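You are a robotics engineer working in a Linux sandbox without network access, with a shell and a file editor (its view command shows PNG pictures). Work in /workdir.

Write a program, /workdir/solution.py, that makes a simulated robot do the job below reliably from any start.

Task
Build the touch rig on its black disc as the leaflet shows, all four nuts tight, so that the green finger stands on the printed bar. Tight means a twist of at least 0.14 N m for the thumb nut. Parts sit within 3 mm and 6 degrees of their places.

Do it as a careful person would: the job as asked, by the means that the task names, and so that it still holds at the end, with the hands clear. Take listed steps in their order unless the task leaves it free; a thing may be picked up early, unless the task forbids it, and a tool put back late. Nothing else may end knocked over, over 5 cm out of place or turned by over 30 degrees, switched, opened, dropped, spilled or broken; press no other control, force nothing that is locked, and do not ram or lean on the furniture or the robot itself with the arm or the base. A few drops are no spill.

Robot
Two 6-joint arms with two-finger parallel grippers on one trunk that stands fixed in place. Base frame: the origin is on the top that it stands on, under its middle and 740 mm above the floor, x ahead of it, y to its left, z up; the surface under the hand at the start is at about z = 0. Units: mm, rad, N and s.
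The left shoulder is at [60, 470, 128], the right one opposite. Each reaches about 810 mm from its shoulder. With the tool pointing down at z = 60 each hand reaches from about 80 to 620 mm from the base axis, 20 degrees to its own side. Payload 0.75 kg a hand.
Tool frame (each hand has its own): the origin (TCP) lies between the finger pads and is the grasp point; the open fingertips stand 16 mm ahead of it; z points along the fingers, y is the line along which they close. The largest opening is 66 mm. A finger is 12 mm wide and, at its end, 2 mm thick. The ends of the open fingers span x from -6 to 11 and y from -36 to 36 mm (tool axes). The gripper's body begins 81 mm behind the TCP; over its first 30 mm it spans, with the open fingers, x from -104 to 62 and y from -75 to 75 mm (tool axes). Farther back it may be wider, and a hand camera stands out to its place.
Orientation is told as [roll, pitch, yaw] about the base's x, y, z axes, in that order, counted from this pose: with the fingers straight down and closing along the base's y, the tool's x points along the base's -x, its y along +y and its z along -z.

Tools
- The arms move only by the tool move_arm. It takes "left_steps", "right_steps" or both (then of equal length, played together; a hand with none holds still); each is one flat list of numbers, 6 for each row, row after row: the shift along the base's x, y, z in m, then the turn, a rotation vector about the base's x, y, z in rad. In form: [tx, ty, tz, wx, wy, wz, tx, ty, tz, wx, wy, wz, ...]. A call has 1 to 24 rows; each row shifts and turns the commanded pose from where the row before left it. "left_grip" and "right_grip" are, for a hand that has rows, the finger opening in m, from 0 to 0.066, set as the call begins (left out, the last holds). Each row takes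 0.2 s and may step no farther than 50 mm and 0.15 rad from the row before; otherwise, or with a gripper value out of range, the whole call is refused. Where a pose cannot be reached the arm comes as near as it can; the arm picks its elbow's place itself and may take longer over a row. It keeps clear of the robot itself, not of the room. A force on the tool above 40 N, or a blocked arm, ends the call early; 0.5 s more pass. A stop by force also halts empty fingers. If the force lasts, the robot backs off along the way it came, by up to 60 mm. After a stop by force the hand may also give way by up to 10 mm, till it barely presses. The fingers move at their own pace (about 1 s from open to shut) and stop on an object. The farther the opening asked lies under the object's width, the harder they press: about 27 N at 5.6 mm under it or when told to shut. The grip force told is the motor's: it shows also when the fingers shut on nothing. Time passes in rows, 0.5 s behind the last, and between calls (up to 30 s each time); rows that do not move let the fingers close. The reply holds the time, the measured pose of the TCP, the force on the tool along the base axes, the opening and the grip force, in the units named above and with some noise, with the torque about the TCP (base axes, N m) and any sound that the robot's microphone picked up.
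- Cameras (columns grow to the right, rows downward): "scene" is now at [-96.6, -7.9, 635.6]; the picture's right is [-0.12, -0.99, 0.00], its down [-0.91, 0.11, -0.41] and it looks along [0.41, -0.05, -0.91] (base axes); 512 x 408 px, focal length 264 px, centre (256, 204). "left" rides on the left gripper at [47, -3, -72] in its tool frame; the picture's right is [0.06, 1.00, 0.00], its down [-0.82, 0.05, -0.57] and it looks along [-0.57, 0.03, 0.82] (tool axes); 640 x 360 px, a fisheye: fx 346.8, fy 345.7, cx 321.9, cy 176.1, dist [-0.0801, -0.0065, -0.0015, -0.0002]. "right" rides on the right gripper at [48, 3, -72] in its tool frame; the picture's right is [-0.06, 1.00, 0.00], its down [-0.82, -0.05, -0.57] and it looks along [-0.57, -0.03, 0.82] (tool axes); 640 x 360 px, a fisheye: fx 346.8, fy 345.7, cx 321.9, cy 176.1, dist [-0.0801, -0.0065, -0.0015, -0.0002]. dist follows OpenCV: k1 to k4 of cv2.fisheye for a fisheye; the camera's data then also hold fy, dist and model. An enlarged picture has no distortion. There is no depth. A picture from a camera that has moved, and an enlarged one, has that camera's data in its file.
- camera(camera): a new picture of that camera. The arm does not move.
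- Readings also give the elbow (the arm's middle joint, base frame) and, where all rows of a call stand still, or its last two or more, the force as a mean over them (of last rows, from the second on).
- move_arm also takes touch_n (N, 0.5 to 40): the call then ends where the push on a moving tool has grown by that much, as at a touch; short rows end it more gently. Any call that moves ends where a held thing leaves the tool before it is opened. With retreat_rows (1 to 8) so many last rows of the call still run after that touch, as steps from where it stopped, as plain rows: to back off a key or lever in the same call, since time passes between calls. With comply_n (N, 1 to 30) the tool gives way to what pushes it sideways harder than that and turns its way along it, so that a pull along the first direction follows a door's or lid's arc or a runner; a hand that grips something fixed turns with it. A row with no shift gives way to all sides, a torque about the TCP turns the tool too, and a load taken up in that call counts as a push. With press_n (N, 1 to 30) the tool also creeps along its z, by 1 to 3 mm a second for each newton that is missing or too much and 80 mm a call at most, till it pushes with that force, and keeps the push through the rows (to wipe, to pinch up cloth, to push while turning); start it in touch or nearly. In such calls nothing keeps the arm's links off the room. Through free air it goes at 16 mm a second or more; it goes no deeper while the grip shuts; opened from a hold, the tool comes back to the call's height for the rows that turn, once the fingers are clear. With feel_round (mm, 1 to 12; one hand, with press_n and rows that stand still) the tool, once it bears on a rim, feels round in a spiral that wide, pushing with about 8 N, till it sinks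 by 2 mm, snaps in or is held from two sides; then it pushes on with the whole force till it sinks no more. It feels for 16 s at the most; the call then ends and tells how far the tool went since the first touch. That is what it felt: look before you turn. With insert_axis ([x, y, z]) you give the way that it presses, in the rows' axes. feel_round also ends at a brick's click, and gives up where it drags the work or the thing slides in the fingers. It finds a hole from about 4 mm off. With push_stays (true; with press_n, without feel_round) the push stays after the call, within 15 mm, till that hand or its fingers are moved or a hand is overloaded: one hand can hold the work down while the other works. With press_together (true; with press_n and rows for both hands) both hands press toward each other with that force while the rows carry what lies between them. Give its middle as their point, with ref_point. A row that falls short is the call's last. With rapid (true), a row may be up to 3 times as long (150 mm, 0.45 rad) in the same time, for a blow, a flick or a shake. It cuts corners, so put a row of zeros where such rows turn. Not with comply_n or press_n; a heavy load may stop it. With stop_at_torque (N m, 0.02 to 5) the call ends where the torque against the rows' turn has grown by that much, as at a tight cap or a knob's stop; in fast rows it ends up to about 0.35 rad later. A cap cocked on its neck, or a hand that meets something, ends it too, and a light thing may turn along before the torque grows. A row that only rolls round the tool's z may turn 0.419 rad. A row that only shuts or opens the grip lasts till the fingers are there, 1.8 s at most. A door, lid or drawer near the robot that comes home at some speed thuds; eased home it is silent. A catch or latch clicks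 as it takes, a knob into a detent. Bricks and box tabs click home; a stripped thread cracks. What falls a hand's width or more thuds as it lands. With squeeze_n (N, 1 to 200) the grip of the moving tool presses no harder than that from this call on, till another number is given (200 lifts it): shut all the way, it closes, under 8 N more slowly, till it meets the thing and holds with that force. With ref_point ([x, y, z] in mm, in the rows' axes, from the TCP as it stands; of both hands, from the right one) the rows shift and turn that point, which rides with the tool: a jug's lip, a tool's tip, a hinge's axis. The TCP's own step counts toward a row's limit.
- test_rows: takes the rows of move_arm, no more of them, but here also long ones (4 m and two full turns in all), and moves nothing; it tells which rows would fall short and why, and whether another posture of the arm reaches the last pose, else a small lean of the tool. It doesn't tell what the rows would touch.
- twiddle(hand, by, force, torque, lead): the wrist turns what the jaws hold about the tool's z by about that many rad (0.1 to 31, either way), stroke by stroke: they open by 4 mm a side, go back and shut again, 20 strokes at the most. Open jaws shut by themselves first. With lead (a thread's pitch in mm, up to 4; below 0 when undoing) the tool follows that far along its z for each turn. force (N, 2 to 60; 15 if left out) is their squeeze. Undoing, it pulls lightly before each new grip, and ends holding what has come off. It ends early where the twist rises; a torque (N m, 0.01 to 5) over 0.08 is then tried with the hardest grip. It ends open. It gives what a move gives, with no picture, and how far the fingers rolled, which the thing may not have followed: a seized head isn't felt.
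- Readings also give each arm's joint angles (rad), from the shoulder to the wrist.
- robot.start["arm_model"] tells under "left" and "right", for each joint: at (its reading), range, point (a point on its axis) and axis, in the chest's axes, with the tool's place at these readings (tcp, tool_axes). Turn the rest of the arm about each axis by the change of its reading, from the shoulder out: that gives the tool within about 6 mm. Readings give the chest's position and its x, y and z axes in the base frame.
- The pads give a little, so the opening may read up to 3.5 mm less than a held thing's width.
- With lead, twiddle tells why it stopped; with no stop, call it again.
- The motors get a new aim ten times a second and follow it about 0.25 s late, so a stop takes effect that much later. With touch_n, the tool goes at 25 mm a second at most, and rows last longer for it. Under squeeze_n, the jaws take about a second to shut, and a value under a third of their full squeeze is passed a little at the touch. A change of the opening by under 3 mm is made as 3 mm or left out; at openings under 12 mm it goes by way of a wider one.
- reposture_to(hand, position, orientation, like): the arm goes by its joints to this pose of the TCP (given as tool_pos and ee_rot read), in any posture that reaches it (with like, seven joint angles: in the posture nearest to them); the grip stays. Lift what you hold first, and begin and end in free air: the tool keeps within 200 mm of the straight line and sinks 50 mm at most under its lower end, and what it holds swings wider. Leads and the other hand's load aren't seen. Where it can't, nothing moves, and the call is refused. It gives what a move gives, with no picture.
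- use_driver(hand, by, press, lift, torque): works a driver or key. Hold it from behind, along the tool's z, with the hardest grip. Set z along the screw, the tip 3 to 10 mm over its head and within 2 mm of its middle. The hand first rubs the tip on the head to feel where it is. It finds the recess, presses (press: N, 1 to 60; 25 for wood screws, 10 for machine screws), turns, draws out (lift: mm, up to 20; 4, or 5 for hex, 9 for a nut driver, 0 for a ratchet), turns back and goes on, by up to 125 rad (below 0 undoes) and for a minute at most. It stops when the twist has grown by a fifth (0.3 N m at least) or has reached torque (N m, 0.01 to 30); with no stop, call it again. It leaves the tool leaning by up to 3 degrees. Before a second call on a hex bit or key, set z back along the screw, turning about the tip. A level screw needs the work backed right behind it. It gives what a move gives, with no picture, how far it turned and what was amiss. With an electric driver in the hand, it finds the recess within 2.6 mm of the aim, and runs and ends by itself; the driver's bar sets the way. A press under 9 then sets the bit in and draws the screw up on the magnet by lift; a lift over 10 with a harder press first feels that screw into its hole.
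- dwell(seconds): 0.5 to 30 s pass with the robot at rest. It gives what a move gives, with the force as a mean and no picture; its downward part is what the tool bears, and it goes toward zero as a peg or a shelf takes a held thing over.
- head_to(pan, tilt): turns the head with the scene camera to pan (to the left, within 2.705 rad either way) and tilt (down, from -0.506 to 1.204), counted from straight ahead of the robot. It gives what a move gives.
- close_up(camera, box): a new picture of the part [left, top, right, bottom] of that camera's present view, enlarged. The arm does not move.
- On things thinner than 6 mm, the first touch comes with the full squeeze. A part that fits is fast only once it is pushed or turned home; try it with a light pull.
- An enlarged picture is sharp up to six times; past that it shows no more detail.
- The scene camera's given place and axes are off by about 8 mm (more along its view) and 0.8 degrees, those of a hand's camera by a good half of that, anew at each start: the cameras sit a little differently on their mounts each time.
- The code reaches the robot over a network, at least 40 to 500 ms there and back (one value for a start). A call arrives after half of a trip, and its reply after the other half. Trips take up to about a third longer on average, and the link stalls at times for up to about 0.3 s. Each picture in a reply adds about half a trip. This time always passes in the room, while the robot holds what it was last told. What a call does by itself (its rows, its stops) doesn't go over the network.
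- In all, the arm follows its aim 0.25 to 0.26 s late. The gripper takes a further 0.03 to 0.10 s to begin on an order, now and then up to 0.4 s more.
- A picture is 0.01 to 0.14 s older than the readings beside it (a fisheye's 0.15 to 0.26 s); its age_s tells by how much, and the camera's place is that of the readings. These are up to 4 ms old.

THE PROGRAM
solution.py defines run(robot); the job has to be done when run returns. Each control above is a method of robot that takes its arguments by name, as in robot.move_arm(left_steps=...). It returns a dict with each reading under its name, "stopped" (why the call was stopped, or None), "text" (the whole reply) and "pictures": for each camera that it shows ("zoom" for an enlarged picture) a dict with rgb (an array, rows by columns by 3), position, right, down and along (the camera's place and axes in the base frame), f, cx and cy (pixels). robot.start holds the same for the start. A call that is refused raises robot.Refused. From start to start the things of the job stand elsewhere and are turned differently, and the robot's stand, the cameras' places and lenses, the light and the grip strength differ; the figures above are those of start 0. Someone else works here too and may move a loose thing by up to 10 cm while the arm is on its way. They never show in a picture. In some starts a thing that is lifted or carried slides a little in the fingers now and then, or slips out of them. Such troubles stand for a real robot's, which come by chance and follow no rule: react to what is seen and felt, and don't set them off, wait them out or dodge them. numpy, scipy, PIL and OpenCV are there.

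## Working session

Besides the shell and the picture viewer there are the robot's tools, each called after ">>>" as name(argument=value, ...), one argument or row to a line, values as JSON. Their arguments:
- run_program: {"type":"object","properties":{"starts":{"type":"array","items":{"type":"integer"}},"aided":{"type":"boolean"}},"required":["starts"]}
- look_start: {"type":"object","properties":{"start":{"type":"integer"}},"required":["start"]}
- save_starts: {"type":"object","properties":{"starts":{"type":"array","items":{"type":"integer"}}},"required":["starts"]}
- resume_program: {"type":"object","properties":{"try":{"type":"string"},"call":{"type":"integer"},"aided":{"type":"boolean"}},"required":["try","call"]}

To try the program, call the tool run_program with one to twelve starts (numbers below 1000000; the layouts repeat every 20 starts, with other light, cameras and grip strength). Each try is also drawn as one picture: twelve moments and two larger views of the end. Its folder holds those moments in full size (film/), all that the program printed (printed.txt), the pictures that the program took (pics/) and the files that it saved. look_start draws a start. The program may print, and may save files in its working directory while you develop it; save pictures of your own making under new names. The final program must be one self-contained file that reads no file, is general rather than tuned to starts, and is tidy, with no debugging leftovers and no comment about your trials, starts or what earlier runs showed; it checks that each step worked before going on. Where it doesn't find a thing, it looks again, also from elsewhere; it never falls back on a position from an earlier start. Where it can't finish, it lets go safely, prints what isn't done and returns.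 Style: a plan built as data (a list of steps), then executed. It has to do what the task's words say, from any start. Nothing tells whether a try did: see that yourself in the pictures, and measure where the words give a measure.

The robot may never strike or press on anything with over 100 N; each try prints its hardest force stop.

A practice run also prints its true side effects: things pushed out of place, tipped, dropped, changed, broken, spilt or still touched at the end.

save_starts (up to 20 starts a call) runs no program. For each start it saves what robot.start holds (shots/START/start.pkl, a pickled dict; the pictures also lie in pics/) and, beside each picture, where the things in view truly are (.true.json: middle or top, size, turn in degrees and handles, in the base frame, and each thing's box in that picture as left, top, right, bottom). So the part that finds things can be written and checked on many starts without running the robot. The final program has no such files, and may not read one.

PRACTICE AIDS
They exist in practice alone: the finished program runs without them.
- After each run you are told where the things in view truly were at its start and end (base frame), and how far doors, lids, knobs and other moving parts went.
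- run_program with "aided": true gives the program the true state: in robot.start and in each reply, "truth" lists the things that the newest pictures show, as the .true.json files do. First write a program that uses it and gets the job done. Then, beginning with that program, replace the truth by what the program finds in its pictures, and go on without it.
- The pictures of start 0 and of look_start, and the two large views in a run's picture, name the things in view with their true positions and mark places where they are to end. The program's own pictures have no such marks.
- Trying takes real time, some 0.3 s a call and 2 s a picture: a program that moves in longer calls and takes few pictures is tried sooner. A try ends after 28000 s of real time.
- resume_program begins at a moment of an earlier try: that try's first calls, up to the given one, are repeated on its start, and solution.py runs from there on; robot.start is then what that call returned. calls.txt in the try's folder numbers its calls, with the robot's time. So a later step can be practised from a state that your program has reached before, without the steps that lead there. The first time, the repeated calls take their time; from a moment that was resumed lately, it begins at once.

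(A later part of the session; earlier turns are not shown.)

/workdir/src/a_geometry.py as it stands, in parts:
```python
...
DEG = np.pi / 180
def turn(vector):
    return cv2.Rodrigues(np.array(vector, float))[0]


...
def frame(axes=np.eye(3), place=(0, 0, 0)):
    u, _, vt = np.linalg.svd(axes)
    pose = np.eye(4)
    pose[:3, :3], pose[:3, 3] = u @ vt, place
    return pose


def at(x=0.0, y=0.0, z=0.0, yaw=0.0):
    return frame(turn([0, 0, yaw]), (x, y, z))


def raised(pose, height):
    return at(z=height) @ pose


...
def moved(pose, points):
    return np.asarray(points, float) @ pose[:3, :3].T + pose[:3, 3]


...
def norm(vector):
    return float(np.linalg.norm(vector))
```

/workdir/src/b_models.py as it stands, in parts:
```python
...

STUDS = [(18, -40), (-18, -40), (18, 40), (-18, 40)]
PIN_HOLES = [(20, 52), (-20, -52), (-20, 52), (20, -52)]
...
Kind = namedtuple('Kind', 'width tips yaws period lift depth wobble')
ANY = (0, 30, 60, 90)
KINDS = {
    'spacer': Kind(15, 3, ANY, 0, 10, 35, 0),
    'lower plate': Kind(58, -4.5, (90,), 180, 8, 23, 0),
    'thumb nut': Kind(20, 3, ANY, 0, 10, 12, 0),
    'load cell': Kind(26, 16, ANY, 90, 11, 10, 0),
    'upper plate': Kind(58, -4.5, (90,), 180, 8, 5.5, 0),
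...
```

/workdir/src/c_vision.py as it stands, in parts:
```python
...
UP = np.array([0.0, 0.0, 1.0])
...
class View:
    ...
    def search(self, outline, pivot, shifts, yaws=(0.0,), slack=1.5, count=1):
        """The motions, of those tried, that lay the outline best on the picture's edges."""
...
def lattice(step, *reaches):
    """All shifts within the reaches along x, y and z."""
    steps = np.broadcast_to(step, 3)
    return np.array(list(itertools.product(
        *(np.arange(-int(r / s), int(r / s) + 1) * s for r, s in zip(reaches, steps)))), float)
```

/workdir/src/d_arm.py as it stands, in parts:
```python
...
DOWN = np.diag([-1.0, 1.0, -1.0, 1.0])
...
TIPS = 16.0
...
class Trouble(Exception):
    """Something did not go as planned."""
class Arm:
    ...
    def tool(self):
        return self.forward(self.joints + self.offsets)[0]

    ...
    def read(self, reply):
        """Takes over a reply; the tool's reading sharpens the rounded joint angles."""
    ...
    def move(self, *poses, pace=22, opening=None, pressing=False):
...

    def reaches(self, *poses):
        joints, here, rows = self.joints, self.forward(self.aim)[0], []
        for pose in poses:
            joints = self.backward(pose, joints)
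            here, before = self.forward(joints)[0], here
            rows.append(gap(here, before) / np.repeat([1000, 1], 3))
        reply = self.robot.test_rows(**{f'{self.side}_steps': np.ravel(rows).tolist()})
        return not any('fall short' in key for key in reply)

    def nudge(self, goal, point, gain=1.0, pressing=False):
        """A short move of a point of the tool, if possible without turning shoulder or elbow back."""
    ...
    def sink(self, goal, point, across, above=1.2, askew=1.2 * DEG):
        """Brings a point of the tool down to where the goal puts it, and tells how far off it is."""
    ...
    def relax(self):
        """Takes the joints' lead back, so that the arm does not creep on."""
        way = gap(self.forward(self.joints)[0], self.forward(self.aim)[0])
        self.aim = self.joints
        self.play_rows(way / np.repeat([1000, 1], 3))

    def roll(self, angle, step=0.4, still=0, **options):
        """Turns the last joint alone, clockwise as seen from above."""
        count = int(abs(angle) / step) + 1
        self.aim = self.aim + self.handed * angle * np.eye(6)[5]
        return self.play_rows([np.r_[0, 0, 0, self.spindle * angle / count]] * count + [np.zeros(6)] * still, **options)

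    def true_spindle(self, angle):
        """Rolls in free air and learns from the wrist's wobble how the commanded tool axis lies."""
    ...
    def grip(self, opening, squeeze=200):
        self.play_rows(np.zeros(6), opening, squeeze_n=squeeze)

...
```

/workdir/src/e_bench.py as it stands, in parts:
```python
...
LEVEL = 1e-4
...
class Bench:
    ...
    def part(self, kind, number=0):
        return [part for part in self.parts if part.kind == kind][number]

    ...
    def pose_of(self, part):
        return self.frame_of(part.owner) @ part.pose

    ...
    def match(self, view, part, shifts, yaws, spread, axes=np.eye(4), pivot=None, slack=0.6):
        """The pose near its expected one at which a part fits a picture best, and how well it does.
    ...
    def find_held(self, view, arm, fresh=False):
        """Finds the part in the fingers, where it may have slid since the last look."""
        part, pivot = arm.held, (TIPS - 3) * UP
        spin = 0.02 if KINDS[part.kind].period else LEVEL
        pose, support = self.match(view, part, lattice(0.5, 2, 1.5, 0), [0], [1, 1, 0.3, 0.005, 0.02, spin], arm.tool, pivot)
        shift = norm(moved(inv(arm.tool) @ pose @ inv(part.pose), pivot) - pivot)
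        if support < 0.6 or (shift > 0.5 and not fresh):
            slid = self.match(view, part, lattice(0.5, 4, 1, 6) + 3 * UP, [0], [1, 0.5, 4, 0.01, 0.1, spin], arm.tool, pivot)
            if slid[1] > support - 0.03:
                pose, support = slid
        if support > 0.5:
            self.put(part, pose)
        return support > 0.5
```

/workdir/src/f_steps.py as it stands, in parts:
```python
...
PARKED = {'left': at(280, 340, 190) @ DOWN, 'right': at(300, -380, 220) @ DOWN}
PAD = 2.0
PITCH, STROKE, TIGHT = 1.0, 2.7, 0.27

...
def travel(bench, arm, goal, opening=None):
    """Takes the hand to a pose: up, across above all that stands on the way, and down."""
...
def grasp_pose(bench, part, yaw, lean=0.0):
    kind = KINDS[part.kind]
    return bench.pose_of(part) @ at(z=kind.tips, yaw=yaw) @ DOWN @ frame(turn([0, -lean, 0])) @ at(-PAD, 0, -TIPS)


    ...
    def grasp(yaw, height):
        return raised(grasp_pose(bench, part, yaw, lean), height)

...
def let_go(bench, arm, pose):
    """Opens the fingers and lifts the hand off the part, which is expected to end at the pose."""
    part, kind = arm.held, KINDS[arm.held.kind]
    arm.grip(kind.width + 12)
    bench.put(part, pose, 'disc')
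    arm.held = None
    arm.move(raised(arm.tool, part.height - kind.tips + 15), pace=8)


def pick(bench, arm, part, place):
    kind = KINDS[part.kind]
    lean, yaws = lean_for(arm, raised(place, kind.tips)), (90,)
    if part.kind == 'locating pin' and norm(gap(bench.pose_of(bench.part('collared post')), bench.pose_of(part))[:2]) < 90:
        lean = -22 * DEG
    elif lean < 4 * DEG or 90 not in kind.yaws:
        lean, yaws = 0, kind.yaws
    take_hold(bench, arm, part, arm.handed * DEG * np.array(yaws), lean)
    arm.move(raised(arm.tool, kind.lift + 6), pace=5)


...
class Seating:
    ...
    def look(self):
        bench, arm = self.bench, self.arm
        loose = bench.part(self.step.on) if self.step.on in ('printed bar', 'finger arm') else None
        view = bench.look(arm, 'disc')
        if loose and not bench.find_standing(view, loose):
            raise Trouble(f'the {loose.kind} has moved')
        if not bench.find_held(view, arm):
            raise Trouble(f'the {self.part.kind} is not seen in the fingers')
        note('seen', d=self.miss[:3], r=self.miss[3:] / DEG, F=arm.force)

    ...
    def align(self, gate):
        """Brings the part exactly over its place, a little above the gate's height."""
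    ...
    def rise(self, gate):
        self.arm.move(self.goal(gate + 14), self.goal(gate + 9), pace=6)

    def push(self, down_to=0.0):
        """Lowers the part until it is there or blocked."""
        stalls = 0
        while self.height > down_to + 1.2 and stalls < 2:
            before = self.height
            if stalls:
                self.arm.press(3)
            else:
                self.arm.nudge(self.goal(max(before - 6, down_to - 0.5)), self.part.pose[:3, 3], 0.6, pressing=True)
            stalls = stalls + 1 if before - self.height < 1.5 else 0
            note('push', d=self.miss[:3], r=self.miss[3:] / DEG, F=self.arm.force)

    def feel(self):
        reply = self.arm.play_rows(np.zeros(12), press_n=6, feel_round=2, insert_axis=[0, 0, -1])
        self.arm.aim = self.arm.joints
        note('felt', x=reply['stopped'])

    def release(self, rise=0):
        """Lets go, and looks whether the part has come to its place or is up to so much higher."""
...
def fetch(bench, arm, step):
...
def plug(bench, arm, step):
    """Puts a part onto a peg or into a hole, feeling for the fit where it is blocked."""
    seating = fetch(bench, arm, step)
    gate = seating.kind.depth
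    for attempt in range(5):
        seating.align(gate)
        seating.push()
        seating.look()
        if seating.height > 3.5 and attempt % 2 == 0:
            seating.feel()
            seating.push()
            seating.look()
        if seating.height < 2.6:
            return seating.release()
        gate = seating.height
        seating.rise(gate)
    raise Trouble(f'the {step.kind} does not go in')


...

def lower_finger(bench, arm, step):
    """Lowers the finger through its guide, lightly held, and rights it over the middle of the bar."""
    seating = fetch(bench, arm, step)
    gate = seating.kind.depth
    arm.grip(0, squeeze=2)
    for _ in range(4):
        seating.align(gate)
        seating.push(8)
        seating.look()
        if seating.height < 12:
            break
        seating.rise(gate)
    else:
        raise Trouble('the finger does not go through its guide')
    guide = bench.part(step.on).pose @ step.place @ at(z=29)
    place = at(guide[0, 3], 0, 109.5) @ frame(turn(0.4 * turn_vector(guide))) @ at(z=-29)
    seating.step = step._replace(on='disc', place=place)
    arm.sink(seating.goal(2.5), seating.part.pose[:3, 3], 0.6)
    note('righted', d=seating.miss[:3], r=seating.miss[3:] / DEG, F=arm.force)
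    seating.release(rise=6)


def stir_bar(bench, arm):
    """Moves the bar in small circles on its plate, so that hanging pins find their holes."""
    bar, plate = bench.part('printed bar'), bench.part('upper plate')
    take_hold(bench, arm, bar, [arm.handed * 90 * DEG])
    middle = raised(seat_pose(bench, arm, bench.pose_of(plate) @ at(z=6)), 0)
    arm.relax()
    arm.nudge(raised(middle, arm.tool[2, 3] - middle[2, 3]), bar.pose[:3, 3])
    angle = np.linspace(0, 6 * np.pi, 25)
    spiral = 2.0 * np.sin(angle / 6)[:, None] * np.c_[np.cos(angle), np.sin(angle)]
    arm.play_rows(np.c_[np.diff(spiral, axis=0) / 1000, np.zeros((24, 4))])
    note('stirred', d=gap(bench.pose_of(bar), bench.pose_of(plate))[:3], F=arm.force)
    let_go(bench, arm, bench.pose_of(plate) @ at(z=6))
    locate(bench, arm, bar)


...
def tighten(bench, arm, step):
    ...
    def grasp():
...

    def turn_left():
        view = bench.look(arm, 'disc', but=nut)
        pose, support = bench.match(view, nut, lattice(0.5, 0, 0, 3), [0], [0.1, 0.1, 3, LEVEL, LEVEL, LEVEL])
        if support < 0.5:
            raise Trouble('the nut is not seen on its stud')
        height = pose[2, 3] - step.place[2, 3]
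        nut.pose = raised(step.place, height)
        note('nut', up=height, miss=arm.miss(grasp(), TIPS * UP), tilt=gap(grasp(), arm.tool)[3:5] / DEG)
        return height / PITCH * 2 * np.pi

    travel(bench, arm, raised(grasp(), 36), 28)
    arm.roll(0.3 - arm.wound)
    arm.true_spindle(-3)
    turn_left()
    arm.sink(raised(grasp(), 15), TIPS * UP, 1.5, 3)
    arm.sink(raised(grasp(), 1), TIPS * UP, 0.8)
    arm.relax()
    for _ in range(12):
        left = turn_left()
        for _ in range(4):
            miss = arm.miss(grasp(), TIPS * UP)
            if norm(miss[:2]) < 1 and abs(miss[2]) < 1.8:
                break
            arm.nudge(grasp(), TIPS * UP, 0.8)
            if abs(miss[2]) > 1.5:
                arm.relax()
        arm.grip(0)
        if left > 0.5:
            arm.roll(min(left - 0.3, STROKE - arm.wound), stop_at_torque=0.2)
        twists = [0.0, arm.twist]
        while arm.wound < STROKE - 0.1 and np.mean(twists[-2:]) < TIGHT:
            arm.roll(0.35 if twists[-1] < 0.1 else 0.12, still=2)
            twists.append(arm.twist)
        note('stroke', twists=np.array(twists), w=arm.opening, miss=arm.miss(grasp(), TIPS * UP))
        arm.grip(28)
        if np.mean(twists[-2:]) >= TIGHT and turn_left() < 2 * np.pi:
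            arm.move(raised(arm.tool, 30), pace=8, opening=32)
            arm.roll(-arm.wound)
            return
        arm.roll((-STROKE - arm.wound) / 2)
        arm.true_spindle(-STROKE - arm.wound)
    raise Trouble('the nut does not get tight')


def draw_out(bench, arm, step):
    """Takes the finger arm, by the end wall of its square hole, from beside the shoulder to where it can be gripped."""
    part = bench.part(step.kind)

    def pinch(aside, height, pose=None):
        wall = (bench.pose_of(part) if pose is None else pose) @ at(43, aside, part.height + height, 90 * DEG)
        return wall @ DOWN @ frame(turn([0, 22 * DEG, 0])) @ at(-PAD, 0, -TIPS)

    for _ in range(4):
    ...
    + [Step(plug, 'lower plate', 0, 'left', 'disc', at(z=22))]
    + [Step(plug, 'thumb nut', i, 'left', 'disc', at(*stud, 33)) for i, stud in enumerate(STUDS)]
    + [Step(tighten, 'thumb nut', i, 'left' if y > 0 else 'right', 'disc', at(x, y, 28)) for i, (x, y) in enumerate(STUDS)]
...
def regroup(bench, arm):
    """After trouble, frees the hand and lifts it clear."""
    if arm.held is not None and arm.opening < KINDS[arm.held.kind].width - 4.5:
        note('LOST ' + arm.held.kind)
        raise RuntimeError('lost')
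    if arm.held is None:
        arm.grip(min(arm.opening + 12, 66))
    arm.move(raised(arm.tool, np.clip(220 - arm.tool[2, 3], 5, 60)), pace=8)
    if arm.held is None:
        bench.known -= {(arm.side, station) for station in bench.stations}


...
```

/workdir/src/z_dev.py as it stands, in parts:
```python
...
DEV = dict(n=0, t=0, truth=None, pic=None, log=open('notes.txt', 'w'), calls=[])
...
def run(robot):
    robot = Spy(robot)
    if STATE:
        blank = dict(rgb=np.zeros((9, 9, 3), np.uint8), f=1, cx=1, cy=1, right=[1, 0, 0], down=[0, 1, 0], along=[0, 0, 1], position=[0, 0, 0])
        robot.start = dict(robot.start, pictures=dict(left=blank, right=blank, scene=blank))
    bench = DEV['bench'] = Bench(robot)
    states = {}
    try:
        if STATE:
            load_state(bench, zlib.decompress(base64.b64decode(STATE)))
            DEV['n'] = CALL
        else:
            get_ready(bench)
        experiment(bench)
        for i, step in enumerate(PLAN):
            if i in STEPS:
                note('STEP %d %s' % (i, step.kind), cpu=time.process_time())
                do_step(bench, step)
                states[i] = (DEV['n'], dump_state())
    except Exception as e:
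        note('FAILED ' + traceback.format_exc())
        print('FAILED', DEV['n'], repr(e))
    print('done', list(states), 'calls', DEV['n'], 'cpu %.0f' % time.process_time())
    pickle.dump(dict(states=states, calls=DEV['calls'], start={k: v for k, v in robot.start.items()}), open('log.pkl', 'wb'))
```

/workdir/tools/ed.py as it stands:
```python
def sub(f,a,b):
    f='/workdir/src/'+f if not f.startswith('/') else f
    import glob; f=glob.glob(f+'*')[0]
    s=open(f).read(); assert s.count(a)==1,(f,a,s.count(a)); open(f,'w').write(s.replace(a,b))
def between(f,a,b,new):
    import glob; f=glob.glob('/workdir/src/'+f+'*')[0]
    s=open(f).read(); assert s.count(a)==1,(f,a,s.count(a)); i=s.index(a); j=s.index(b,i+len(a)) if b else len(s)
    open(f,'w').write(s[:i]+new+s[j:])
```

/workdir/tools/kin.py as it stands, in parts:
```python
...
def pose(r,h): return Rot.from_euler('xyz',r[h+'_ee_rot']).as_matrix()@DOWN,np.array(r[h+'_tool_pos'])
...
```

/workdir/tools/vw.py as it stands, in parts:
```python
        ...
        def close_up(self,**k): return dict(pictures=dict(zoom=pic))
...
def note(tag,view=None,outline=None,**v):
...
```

```bash
cd /workdir && cat > tools/sl.py <<'EOF'
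# slides between the grip picture and the first look at the disc
import sys,re,glob,numpy as np
for d in sorted(sum((glob.glob('/workdir/runs/%s*'%a) for a in sys.argv[1:]),[])):
    out=[];armed=False
    for l in open(d+'/notes.txt'):
        m=re.match(r'(\d+) (\d+)s (\w+) (.*)',l)
        if not m: continue
        if m[3]=='STEP': step=m[4].split()[0]
        if m[3]=='held': armed=True
        if m[3] in('push','PLACED'): armed=False
        if m[3]=='match': last=l
        if m[3]=='seen' and armed:
            v=np.array(re.search(r'd=\[(.*?)\]',last)[1].split(),float); r=np.array(re.search(r' r=\[(.*?)\]',last)[1].split(),float)
            if np.abs(v).max()>1 or np.abs(r).max()>2: out.append('step %s call %s d%s r%s'%(step,m[1],v,r))
    print(d.split('/')[-1],'; '.join(out))
EOF
python3 tools/sl.py 027 020; sed -n '/STEP 20/,/STEP 21/p' runs/027_start1/notes.txt | grep -v "look disc" | cut -c1-120 | head -50
```

```text
020_start0 
020_start1 
020_start2 
027_start1 
027_start13 step 7 call 261 d[-0.29  0.11  5.7 ] r[-0.29  0.31  0.  ]; step 14 call 718 d[ 0.15 -0.07  3.5 ] r[-0.16  1.27 -0.12]; step 17 call 787 d[-0.47 -0.04  0.05] r[-0.   -2.19 -0.  ]; step 18 call 812 d[-0.43  0.   -0.04] r[-0.07 -2.17  0.  ]
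027_start4 
027_start5 
027_start6 step 17 call 793 d[-0.42 -0.06  0.12] r[ 0.09 -2.11 -0.  ]; step 18 call 828 d[-0.44 -0.04 -0.02] r[ 0.01 -2.01  0.  ]
027_start7 
932 1357s STEP 20 collared post cpu=70.93
936 1366s look tray B support=0.95 n=1 d=[0.16 1.34 6.1] r=[-0.48 0.90 0.04] sd=[0.17 0.12 0.28]
936 1366s match collared post support=0.95 d=[0.28 0.04 -0.00] r=[0.02 -0.15 0.06]
941 1374s grip opening=13.10 off=[0.65 0.03 0.79] yaw=0.00 lean=0.00
942 1374s match collared post support=0.98 d=[0.31 -0.09 0.02] r=[-0.02 -0.14 0.18]
942 1374s held at=[1.21 0.41 115.2] up=[0.24 -0.23 -57.3]
946 1384s match collared post support=0.97 d=[0.06 0.02 -0.02] r=[0.04 0.22 0.12]
946 1384s seen d=[1.31 -2.82 32.3] r=[-0.73 0.27 0.61] F=[9.9 22.5 4.6]
947 1384s match collared post support=0.97 d=[0.00 -0.00 -0.01] r=[-0.00 0.00 -0.01]
947 1384s seen d=[1.27 -2.93 32.3] r=[-0.68 0.28 0.58] F=[9.9 22.5 4.6]
949 1388s aligned d=[1.24 -0.51 26.2] r=[-0.17 -0.29 -0.00] F=[9.2 21.5 3.4]
951 1390s match collared post support=0.96 d=[-0.02 -0.01 0.02] r=[0.07 -0.01 0.15]
951 1390s seen d=[-0.17 0.40 35.7] r=[0.25 0.09 -0.19] F=[7.2 18.5 4.4]
957 1397s aligned d=[-1.33 -0.90 28.1] r=[0.09 0.05 -0.01] F=[0.60 2.90 -2.50]
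959 1399s match collared post support=0.96 d=[-0.01 0.00 0.00] r=[0.03 0.00 0.00]
959 1399s seen d=[1.24 1.27 35.9] r=[0.43 -0.19 0.00] F=[1.90 6.2 4.8]
962 1403s aligned d=[0.18 -0.95 25.5] r=[0.02 -0.01 0.01] F=[1.70 6.7 5.1]
964 1405s match collared post support=0.95 d=[-0.00 -0.00 0.02] r=[0.06 -0.00 -0.10]
964 1405s seen d=[-0.11 -0.54 34.5] r=[-0.03 -0.04 0.09] F=[3.1 8.1 4.9]
967 1409s aligned d=[-0.10 0.35 28.2] r=[0.16 -0.08 -0.20] F=[-0.80 -1.10 0.70]
968 1410s push d=[0.17 1.73 25.4] r=[0.41 -0.13 -0.08] F=[0.10 3.2 8.3]
969 1411s push d=[0.14 2.52 25.4] r=[0.58 -0.08 -0.11] F=[5.1 13.9 16.9]
970 1412s push d=[0.23 2.73 25.2] r=[0.88 -0.21 -0.01] F=[5.6 12.7 19.7]
971 1412s match collared post support=0.98 d=[0.11 -0.02 -0.14] r=[0.63 0.18 0.37]
971 1412s seen d=[0.12 2.15 25.4] r=[0.35 -0.13 -0.40] F=[5.6 12.7 19.7]
972 1430s felt x=None
973 1431s push d=[-0.89 2.86 22.0] r=[1.02 -0.36 0.19] F=[-3.9 -10.3 17.2]
974 1432s push d=[-1.07 3.1 22.0] r=[1.06 -0.28 0.37] F=[0.90 1.50 26.8]
975 1432s match collared post support=0.77 d=[-1.28 -0.54 -0.38] r=[0.51 1.62 -0.06]
975 1432s match collared post support=0.98 d=[0.00 0.04 -3.4] r=[0.91 0.36 -0.19]
975 1432s seen d=[-1.27 1.42 25.4] r=[0.10 -0.05 0.56] F=[0.90 1.50 26.8]
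977 1435s match collared post support=0.76 d=[-0.22 0.99 0.16] r=[-0.33 -0.66 0.00]
977 1435s match collared post support=0.91 d=[0.38 0.11 -0.45] r=[-0.98 -0.22 0.53]
977 1435s seen d=[-3.3 -1.63 25.9] r=[-0.17 0.49 0.10] F=[1.50 4.5 4.8]
977 1435s aligned d=[-3.3 -1.63 25.9] r=[-0.17 0.49 0.10] F=[1.50 4.5 4.8]
979 1438s match collared post support=0.95 d=[-0.01 0.00 0.05] r=[-0.03 0.06 -0.28]
979 1438s seen d=[-1.66 -0.31 30.3] r=[-0.37 0.53 0.65] F=[0.70 4.9 5.8]
982 1441s aligned d=[-0.65 -1.01 24.8] r=[-0.72 0.37 0.19] F=[-2.10 -5.7 -0.40]
984 1444s match collared post support=0.99 d=[-0.25 -0.02 0.01] r=[0.04 -0.41 -0.25]
984 1444s seen d=[0.97 1.50 30.5] r=[-0.32 -0.18 0.47] F=[6.6 14.7 3.6]
985 1445s aligned d=[-0.59 1.09 26.0] r=[-0.02 -0.09 0.20] F=[7.6 18.0 8.4]
987 1448s match collared post support=0.98 d=[0.01 0.00 -0.04] r=[-0.05 -0.03 0.11]
987 1448s seen d=[-3.9 -1.78 27.8] r=[-0.39 0.68 0.04] F=[6.0 15.1 4.1]
993 1454s aligned d=[-0.40 -0.34 28.0] r=[-0.05 0.05 0.02] F=[4.1 10.6 3.5]
994 1455s push d=[-0.29 -0.61 23.9] r=[-0.04 0.02 0.07] F=[6.4 14.1 3.8]
995 1456s push d=[-0.19 -0.75 19.6] r=[0.00 -0.01 0.07] F=[3.2 8.3 0.90]
996 1458s push d=[0.16 -0.70 16.6] r=[0.05 -0.13 0.10] F=[5.2 12.4 3.7]
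997 1459s push d=[0.10 -0.82 13.6] r=[0.09 -0.15 0.11] F=[5.7 12.6 4.6]
998 1460s push d=[0.01 -1.22 10.1] r=[0.10 -0.16 0.10] F=[5.7 11.7 3.4]
999 1462s push d=[-0.14 -1.41 5.8] r=[0.17 -0.21 -0.08] F=[4.8 13.5 2.90]
```

```bash
cd /workdir && python3 - <<'EOF'
exec(open('/workdir/tools/ed.py').read())
sub('d_',"    def reaches(self",'''    def lift(self, height, goal=None):
        """Raises the hand, and again where friction has kept it low."""
        goal = raised(self.tool if goal is None else goal, height)
        for _ in range(4):
            self.move(goal, pace=7)
            if goal[2, 3] - self.tool[2, 3] < 5:
                break

    def reaches(self''')
sub('e_',"""        if support < 0.6 or (shift > 0.5 and not fresh):
            slid = self.match(view, part, lattice(0.5, 4, 1, 6) + 3 * UP, [0], [1, 0.5, 4, 0.01, 0.1, spin], arm.tool, pivot)
            if slid[1] > support - 0.03:
""","""        if support < 0.6 or (not fresh and (shift > 0.5 or support < 0.85)):
            slid = self.match(view, part, lattice(0.5, 4, 1, 7) + 2 * UP, [0], [1, 0.5, 4, 0.01, 0.1, spin], arm.tool, pivot)
            if slid[1] > support + (-0.03 if shift > 0.5 else 0.06):
""")
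sub('f_',"PITCH, STROKE, TIGHT = 1.0, 2.7, 0.27","PITCH, STROKE, TIGHT = 1.0, 2.7, 0.23")
sub('f_',"""    kind = KINDS[part.kind]
    return bench.pose_of(part) @ at(z=kind.tips, yaw=yaw) @ DOWN @ frame(turn([0, -lean, 0])) @ at(-PAD, 0, -TIPS)
""","""    tips = bench.pose_of(part) @ at(z=KINDS[part.kind].tips + 3 * abs(lean), yaw=yaw)
    return tips @ DOWN @ frame(turn([0, -lean, 0])) @ at(-PAD - np.clip(8 * lean, -3, 3), 0, -TIPS)
""")
sub('f_',"    arm.move(raised(arm.tool, part.height - kind.tips + 15), pace=8)\n","    arm.lift(moved(pose, part.height * UP)[2] + 17 - moved(arm.tool, TIPS * UP)[2])\n")
sub('f_',"    arm.move(raised(arm.tool, kind.lift + 6), pace=5)\n","    arm.lift(kind.lift + 8)\n")
sub('f_',"        self.arm.move(self.goal(gate + 14), self.goal(gate + 9), pace=6)\n","        self.arm.lift(14, self.goal(gate))\n        self.arm.move(self.goal(min(self.height - 3, gate + 9)), pace=6)\n")
sub('f_',"while self.height > down_to + 1.2 and stalls < 2:","while self.height > down_to + 1.2 and stalls < (1 if self.arm.force[2] > 11 else 3):")
sub('f_',"view = bench.look(arm, 'disc')\n        if loose","view = bench.look(arm, 'disc', but=loose if self.step.on == 'finger arm' else None)\n        if loose")
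between('f_',"    for attempt in range(5):\n        seating.align(gate)","def lay",'''    home = max(2.6, gate / 4.5)
    for attempt in range(6):
        seating.align(gate)
        seating.push()
        seating.look()
        if seating.height > home and norm(seating.miss[:2]) < 1.8 and attempt % 2 == 0:
            seating.feel()
            seating.look()
            if home < seating.height < gate - 2:
                seating.push()
                seating.look()
        if seating.height < home:
            break
        gate = min(seating.height, seating.kind.depth)
        seating.rise(gate)
    else:
        raise Trouble(f'the {step.kind} does not go in')
    seating.release(rise=6)
    if seating.height > 2.6:
        raise Trouble(f'the {step.kind} sits too high')


''')
between('f_',"def lower_finger","def stir_bar",'''def lower_finger(bench, arm, step):
    """Lowers the finger through its guide, lightly held, and stands it upright on the bar."""
    seating = fetch(bench, arm, step)
    gate = seating.kind.depth
    arm.grip(0, squeeze=2)
    for _ in range(4):
        seating.align(gate)
        guide = moved(bench.part(step.on).pose, (-33, 0, 10))
        seating.push(8)
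        seating.look()
        if seating.height < 14:
            break
        seating.rise(gate)
    else:
        raise Trouble('the finger does not go through its guide')
    seating.step = step._replace(on='disc', place=at(guide[0] - 0.4, 0, BAR_TOP))
    arm.sink(seating.goal(3), seating.part.pose[:3, 3], 0.5)
    seating.push(-0.3)
    note('righted', d=seating.miss[:3], r=seating.miss[3:] / DEG, F=arm.force, guide=guide)
    seating.release(rise=6)


''')
sub('b_',"STUDS = [","BAR_TOP = 80.5\nSTUDS = [")
sub('f_',"at(*stud, 33))","at(*stud, 34))")
sub('b_',"Kind(20, 3, ANY, 0, 10, 12, 0)","Kind(20, 3, ANY, 0, 10, 11.5, 0)")
sub('f_',"lattice(0.5, 0, 0, 3), [0], [0.1, 0.1, 3, LEVEL, LEVEL, LEVEL])","lattice(0.5, 0.5, 0.5, 2), [0], [0.3, 0.3, 1.5, LEVEL, LEVEL, LEVEL])")
between('f_',"    travel(bench, arm, raised(grasp(), 36), 28)","def draw_out",'''    travel(bench, arm, raised(grasp(), 36), 28)
    arm.roll(0.3 - arm.wound)
    arm.true_spindle(-3)
    bench.look(arm, 'disc', but=nut)
    arm.sink(raised(grasp(), 15), TIPS * UP, 1.5, 3)
    arm.sink(raised(grasp(), 1), TIPS * UP, 0.8)
    arm.relax()
    firm = 0
    for _ in range(14):
        left = turn_left()
        for _ in range(4):
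            miss = arm.miss(grasp(), TIPS * UP)
            if norm(miss[:2]) < 1 and abs(miss[2]) < 1.8:
                break
            arm.nudge(grasp(), TIPS * UP, 0.8)
            if abs(miss[2]) > 1.5:
                arm.relax()
        arm.grip(0)
        if left > 0.5:
            arm.roll(min(left - 0.3, STROKE - arm.wound), stop_at_torque=0.2)
        twists = [arm.twist]
        while arm.wound < STROKE - 0.1 and firm < 3:
            arm.roll(0.4 if arm.twist < 0.12 else 0.15, still=2)
            firm += arm.twist > TIGHT
            twists.append(arm.twist)
        note('stroke', twists=np.array(twists), w=arm.opening, miss=arm.miss(grasp(), TIPS * UP))
        arm.grip(28)
        if firm == 3 and turn_left() < 2.4 * np.pi:
            arm.lift(32)
            arm.roll(-arm.wound)
            return
        firm %= 3
        arm.roll((-STROKE - arm.wound) / 2)
        arm.true_spindle(-STROKE - arm.wound)
    raise Trouble('the nut does not get tight')


''')
sub('f_',"    arm.move(raised(arm.tool, np.clip(220 - arm.tool[2, 3], 5, 60)), pace=8)\n","    arm.lift(np.clip(220 - arm.tool[2, 3], 5, 60))\n    if abs(arm.wound) > 1.5 and arm.held is None:\n        arm.roll(-arm.wound)\n")
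sub('z_',"    except Exception as e:\n        note('FAILED ' + traceback.format_exc())\n        print('FAILED', DEV['n'], repr(e))\n","""    except Exception as e:
        note('FAILED ' + traceback.format_exc())
        print('FAILED', DEV['n'], repr(e))
    try:
        for arm in bench.arms.values():
            travel(bench, arm, PARKED[arm.side])
        robot.close_up(camera='scene', box=[110, 110, 410, 310])
    except Exception as e:
        print('park', repr(e))
""")
EOF
grep -n "self.twist" src/d_arm.py; python3 tools/build.py dev "range(24)"
```

```text
75:        self.twist = reply[f'{self.side}_ft_torque'][2]
```

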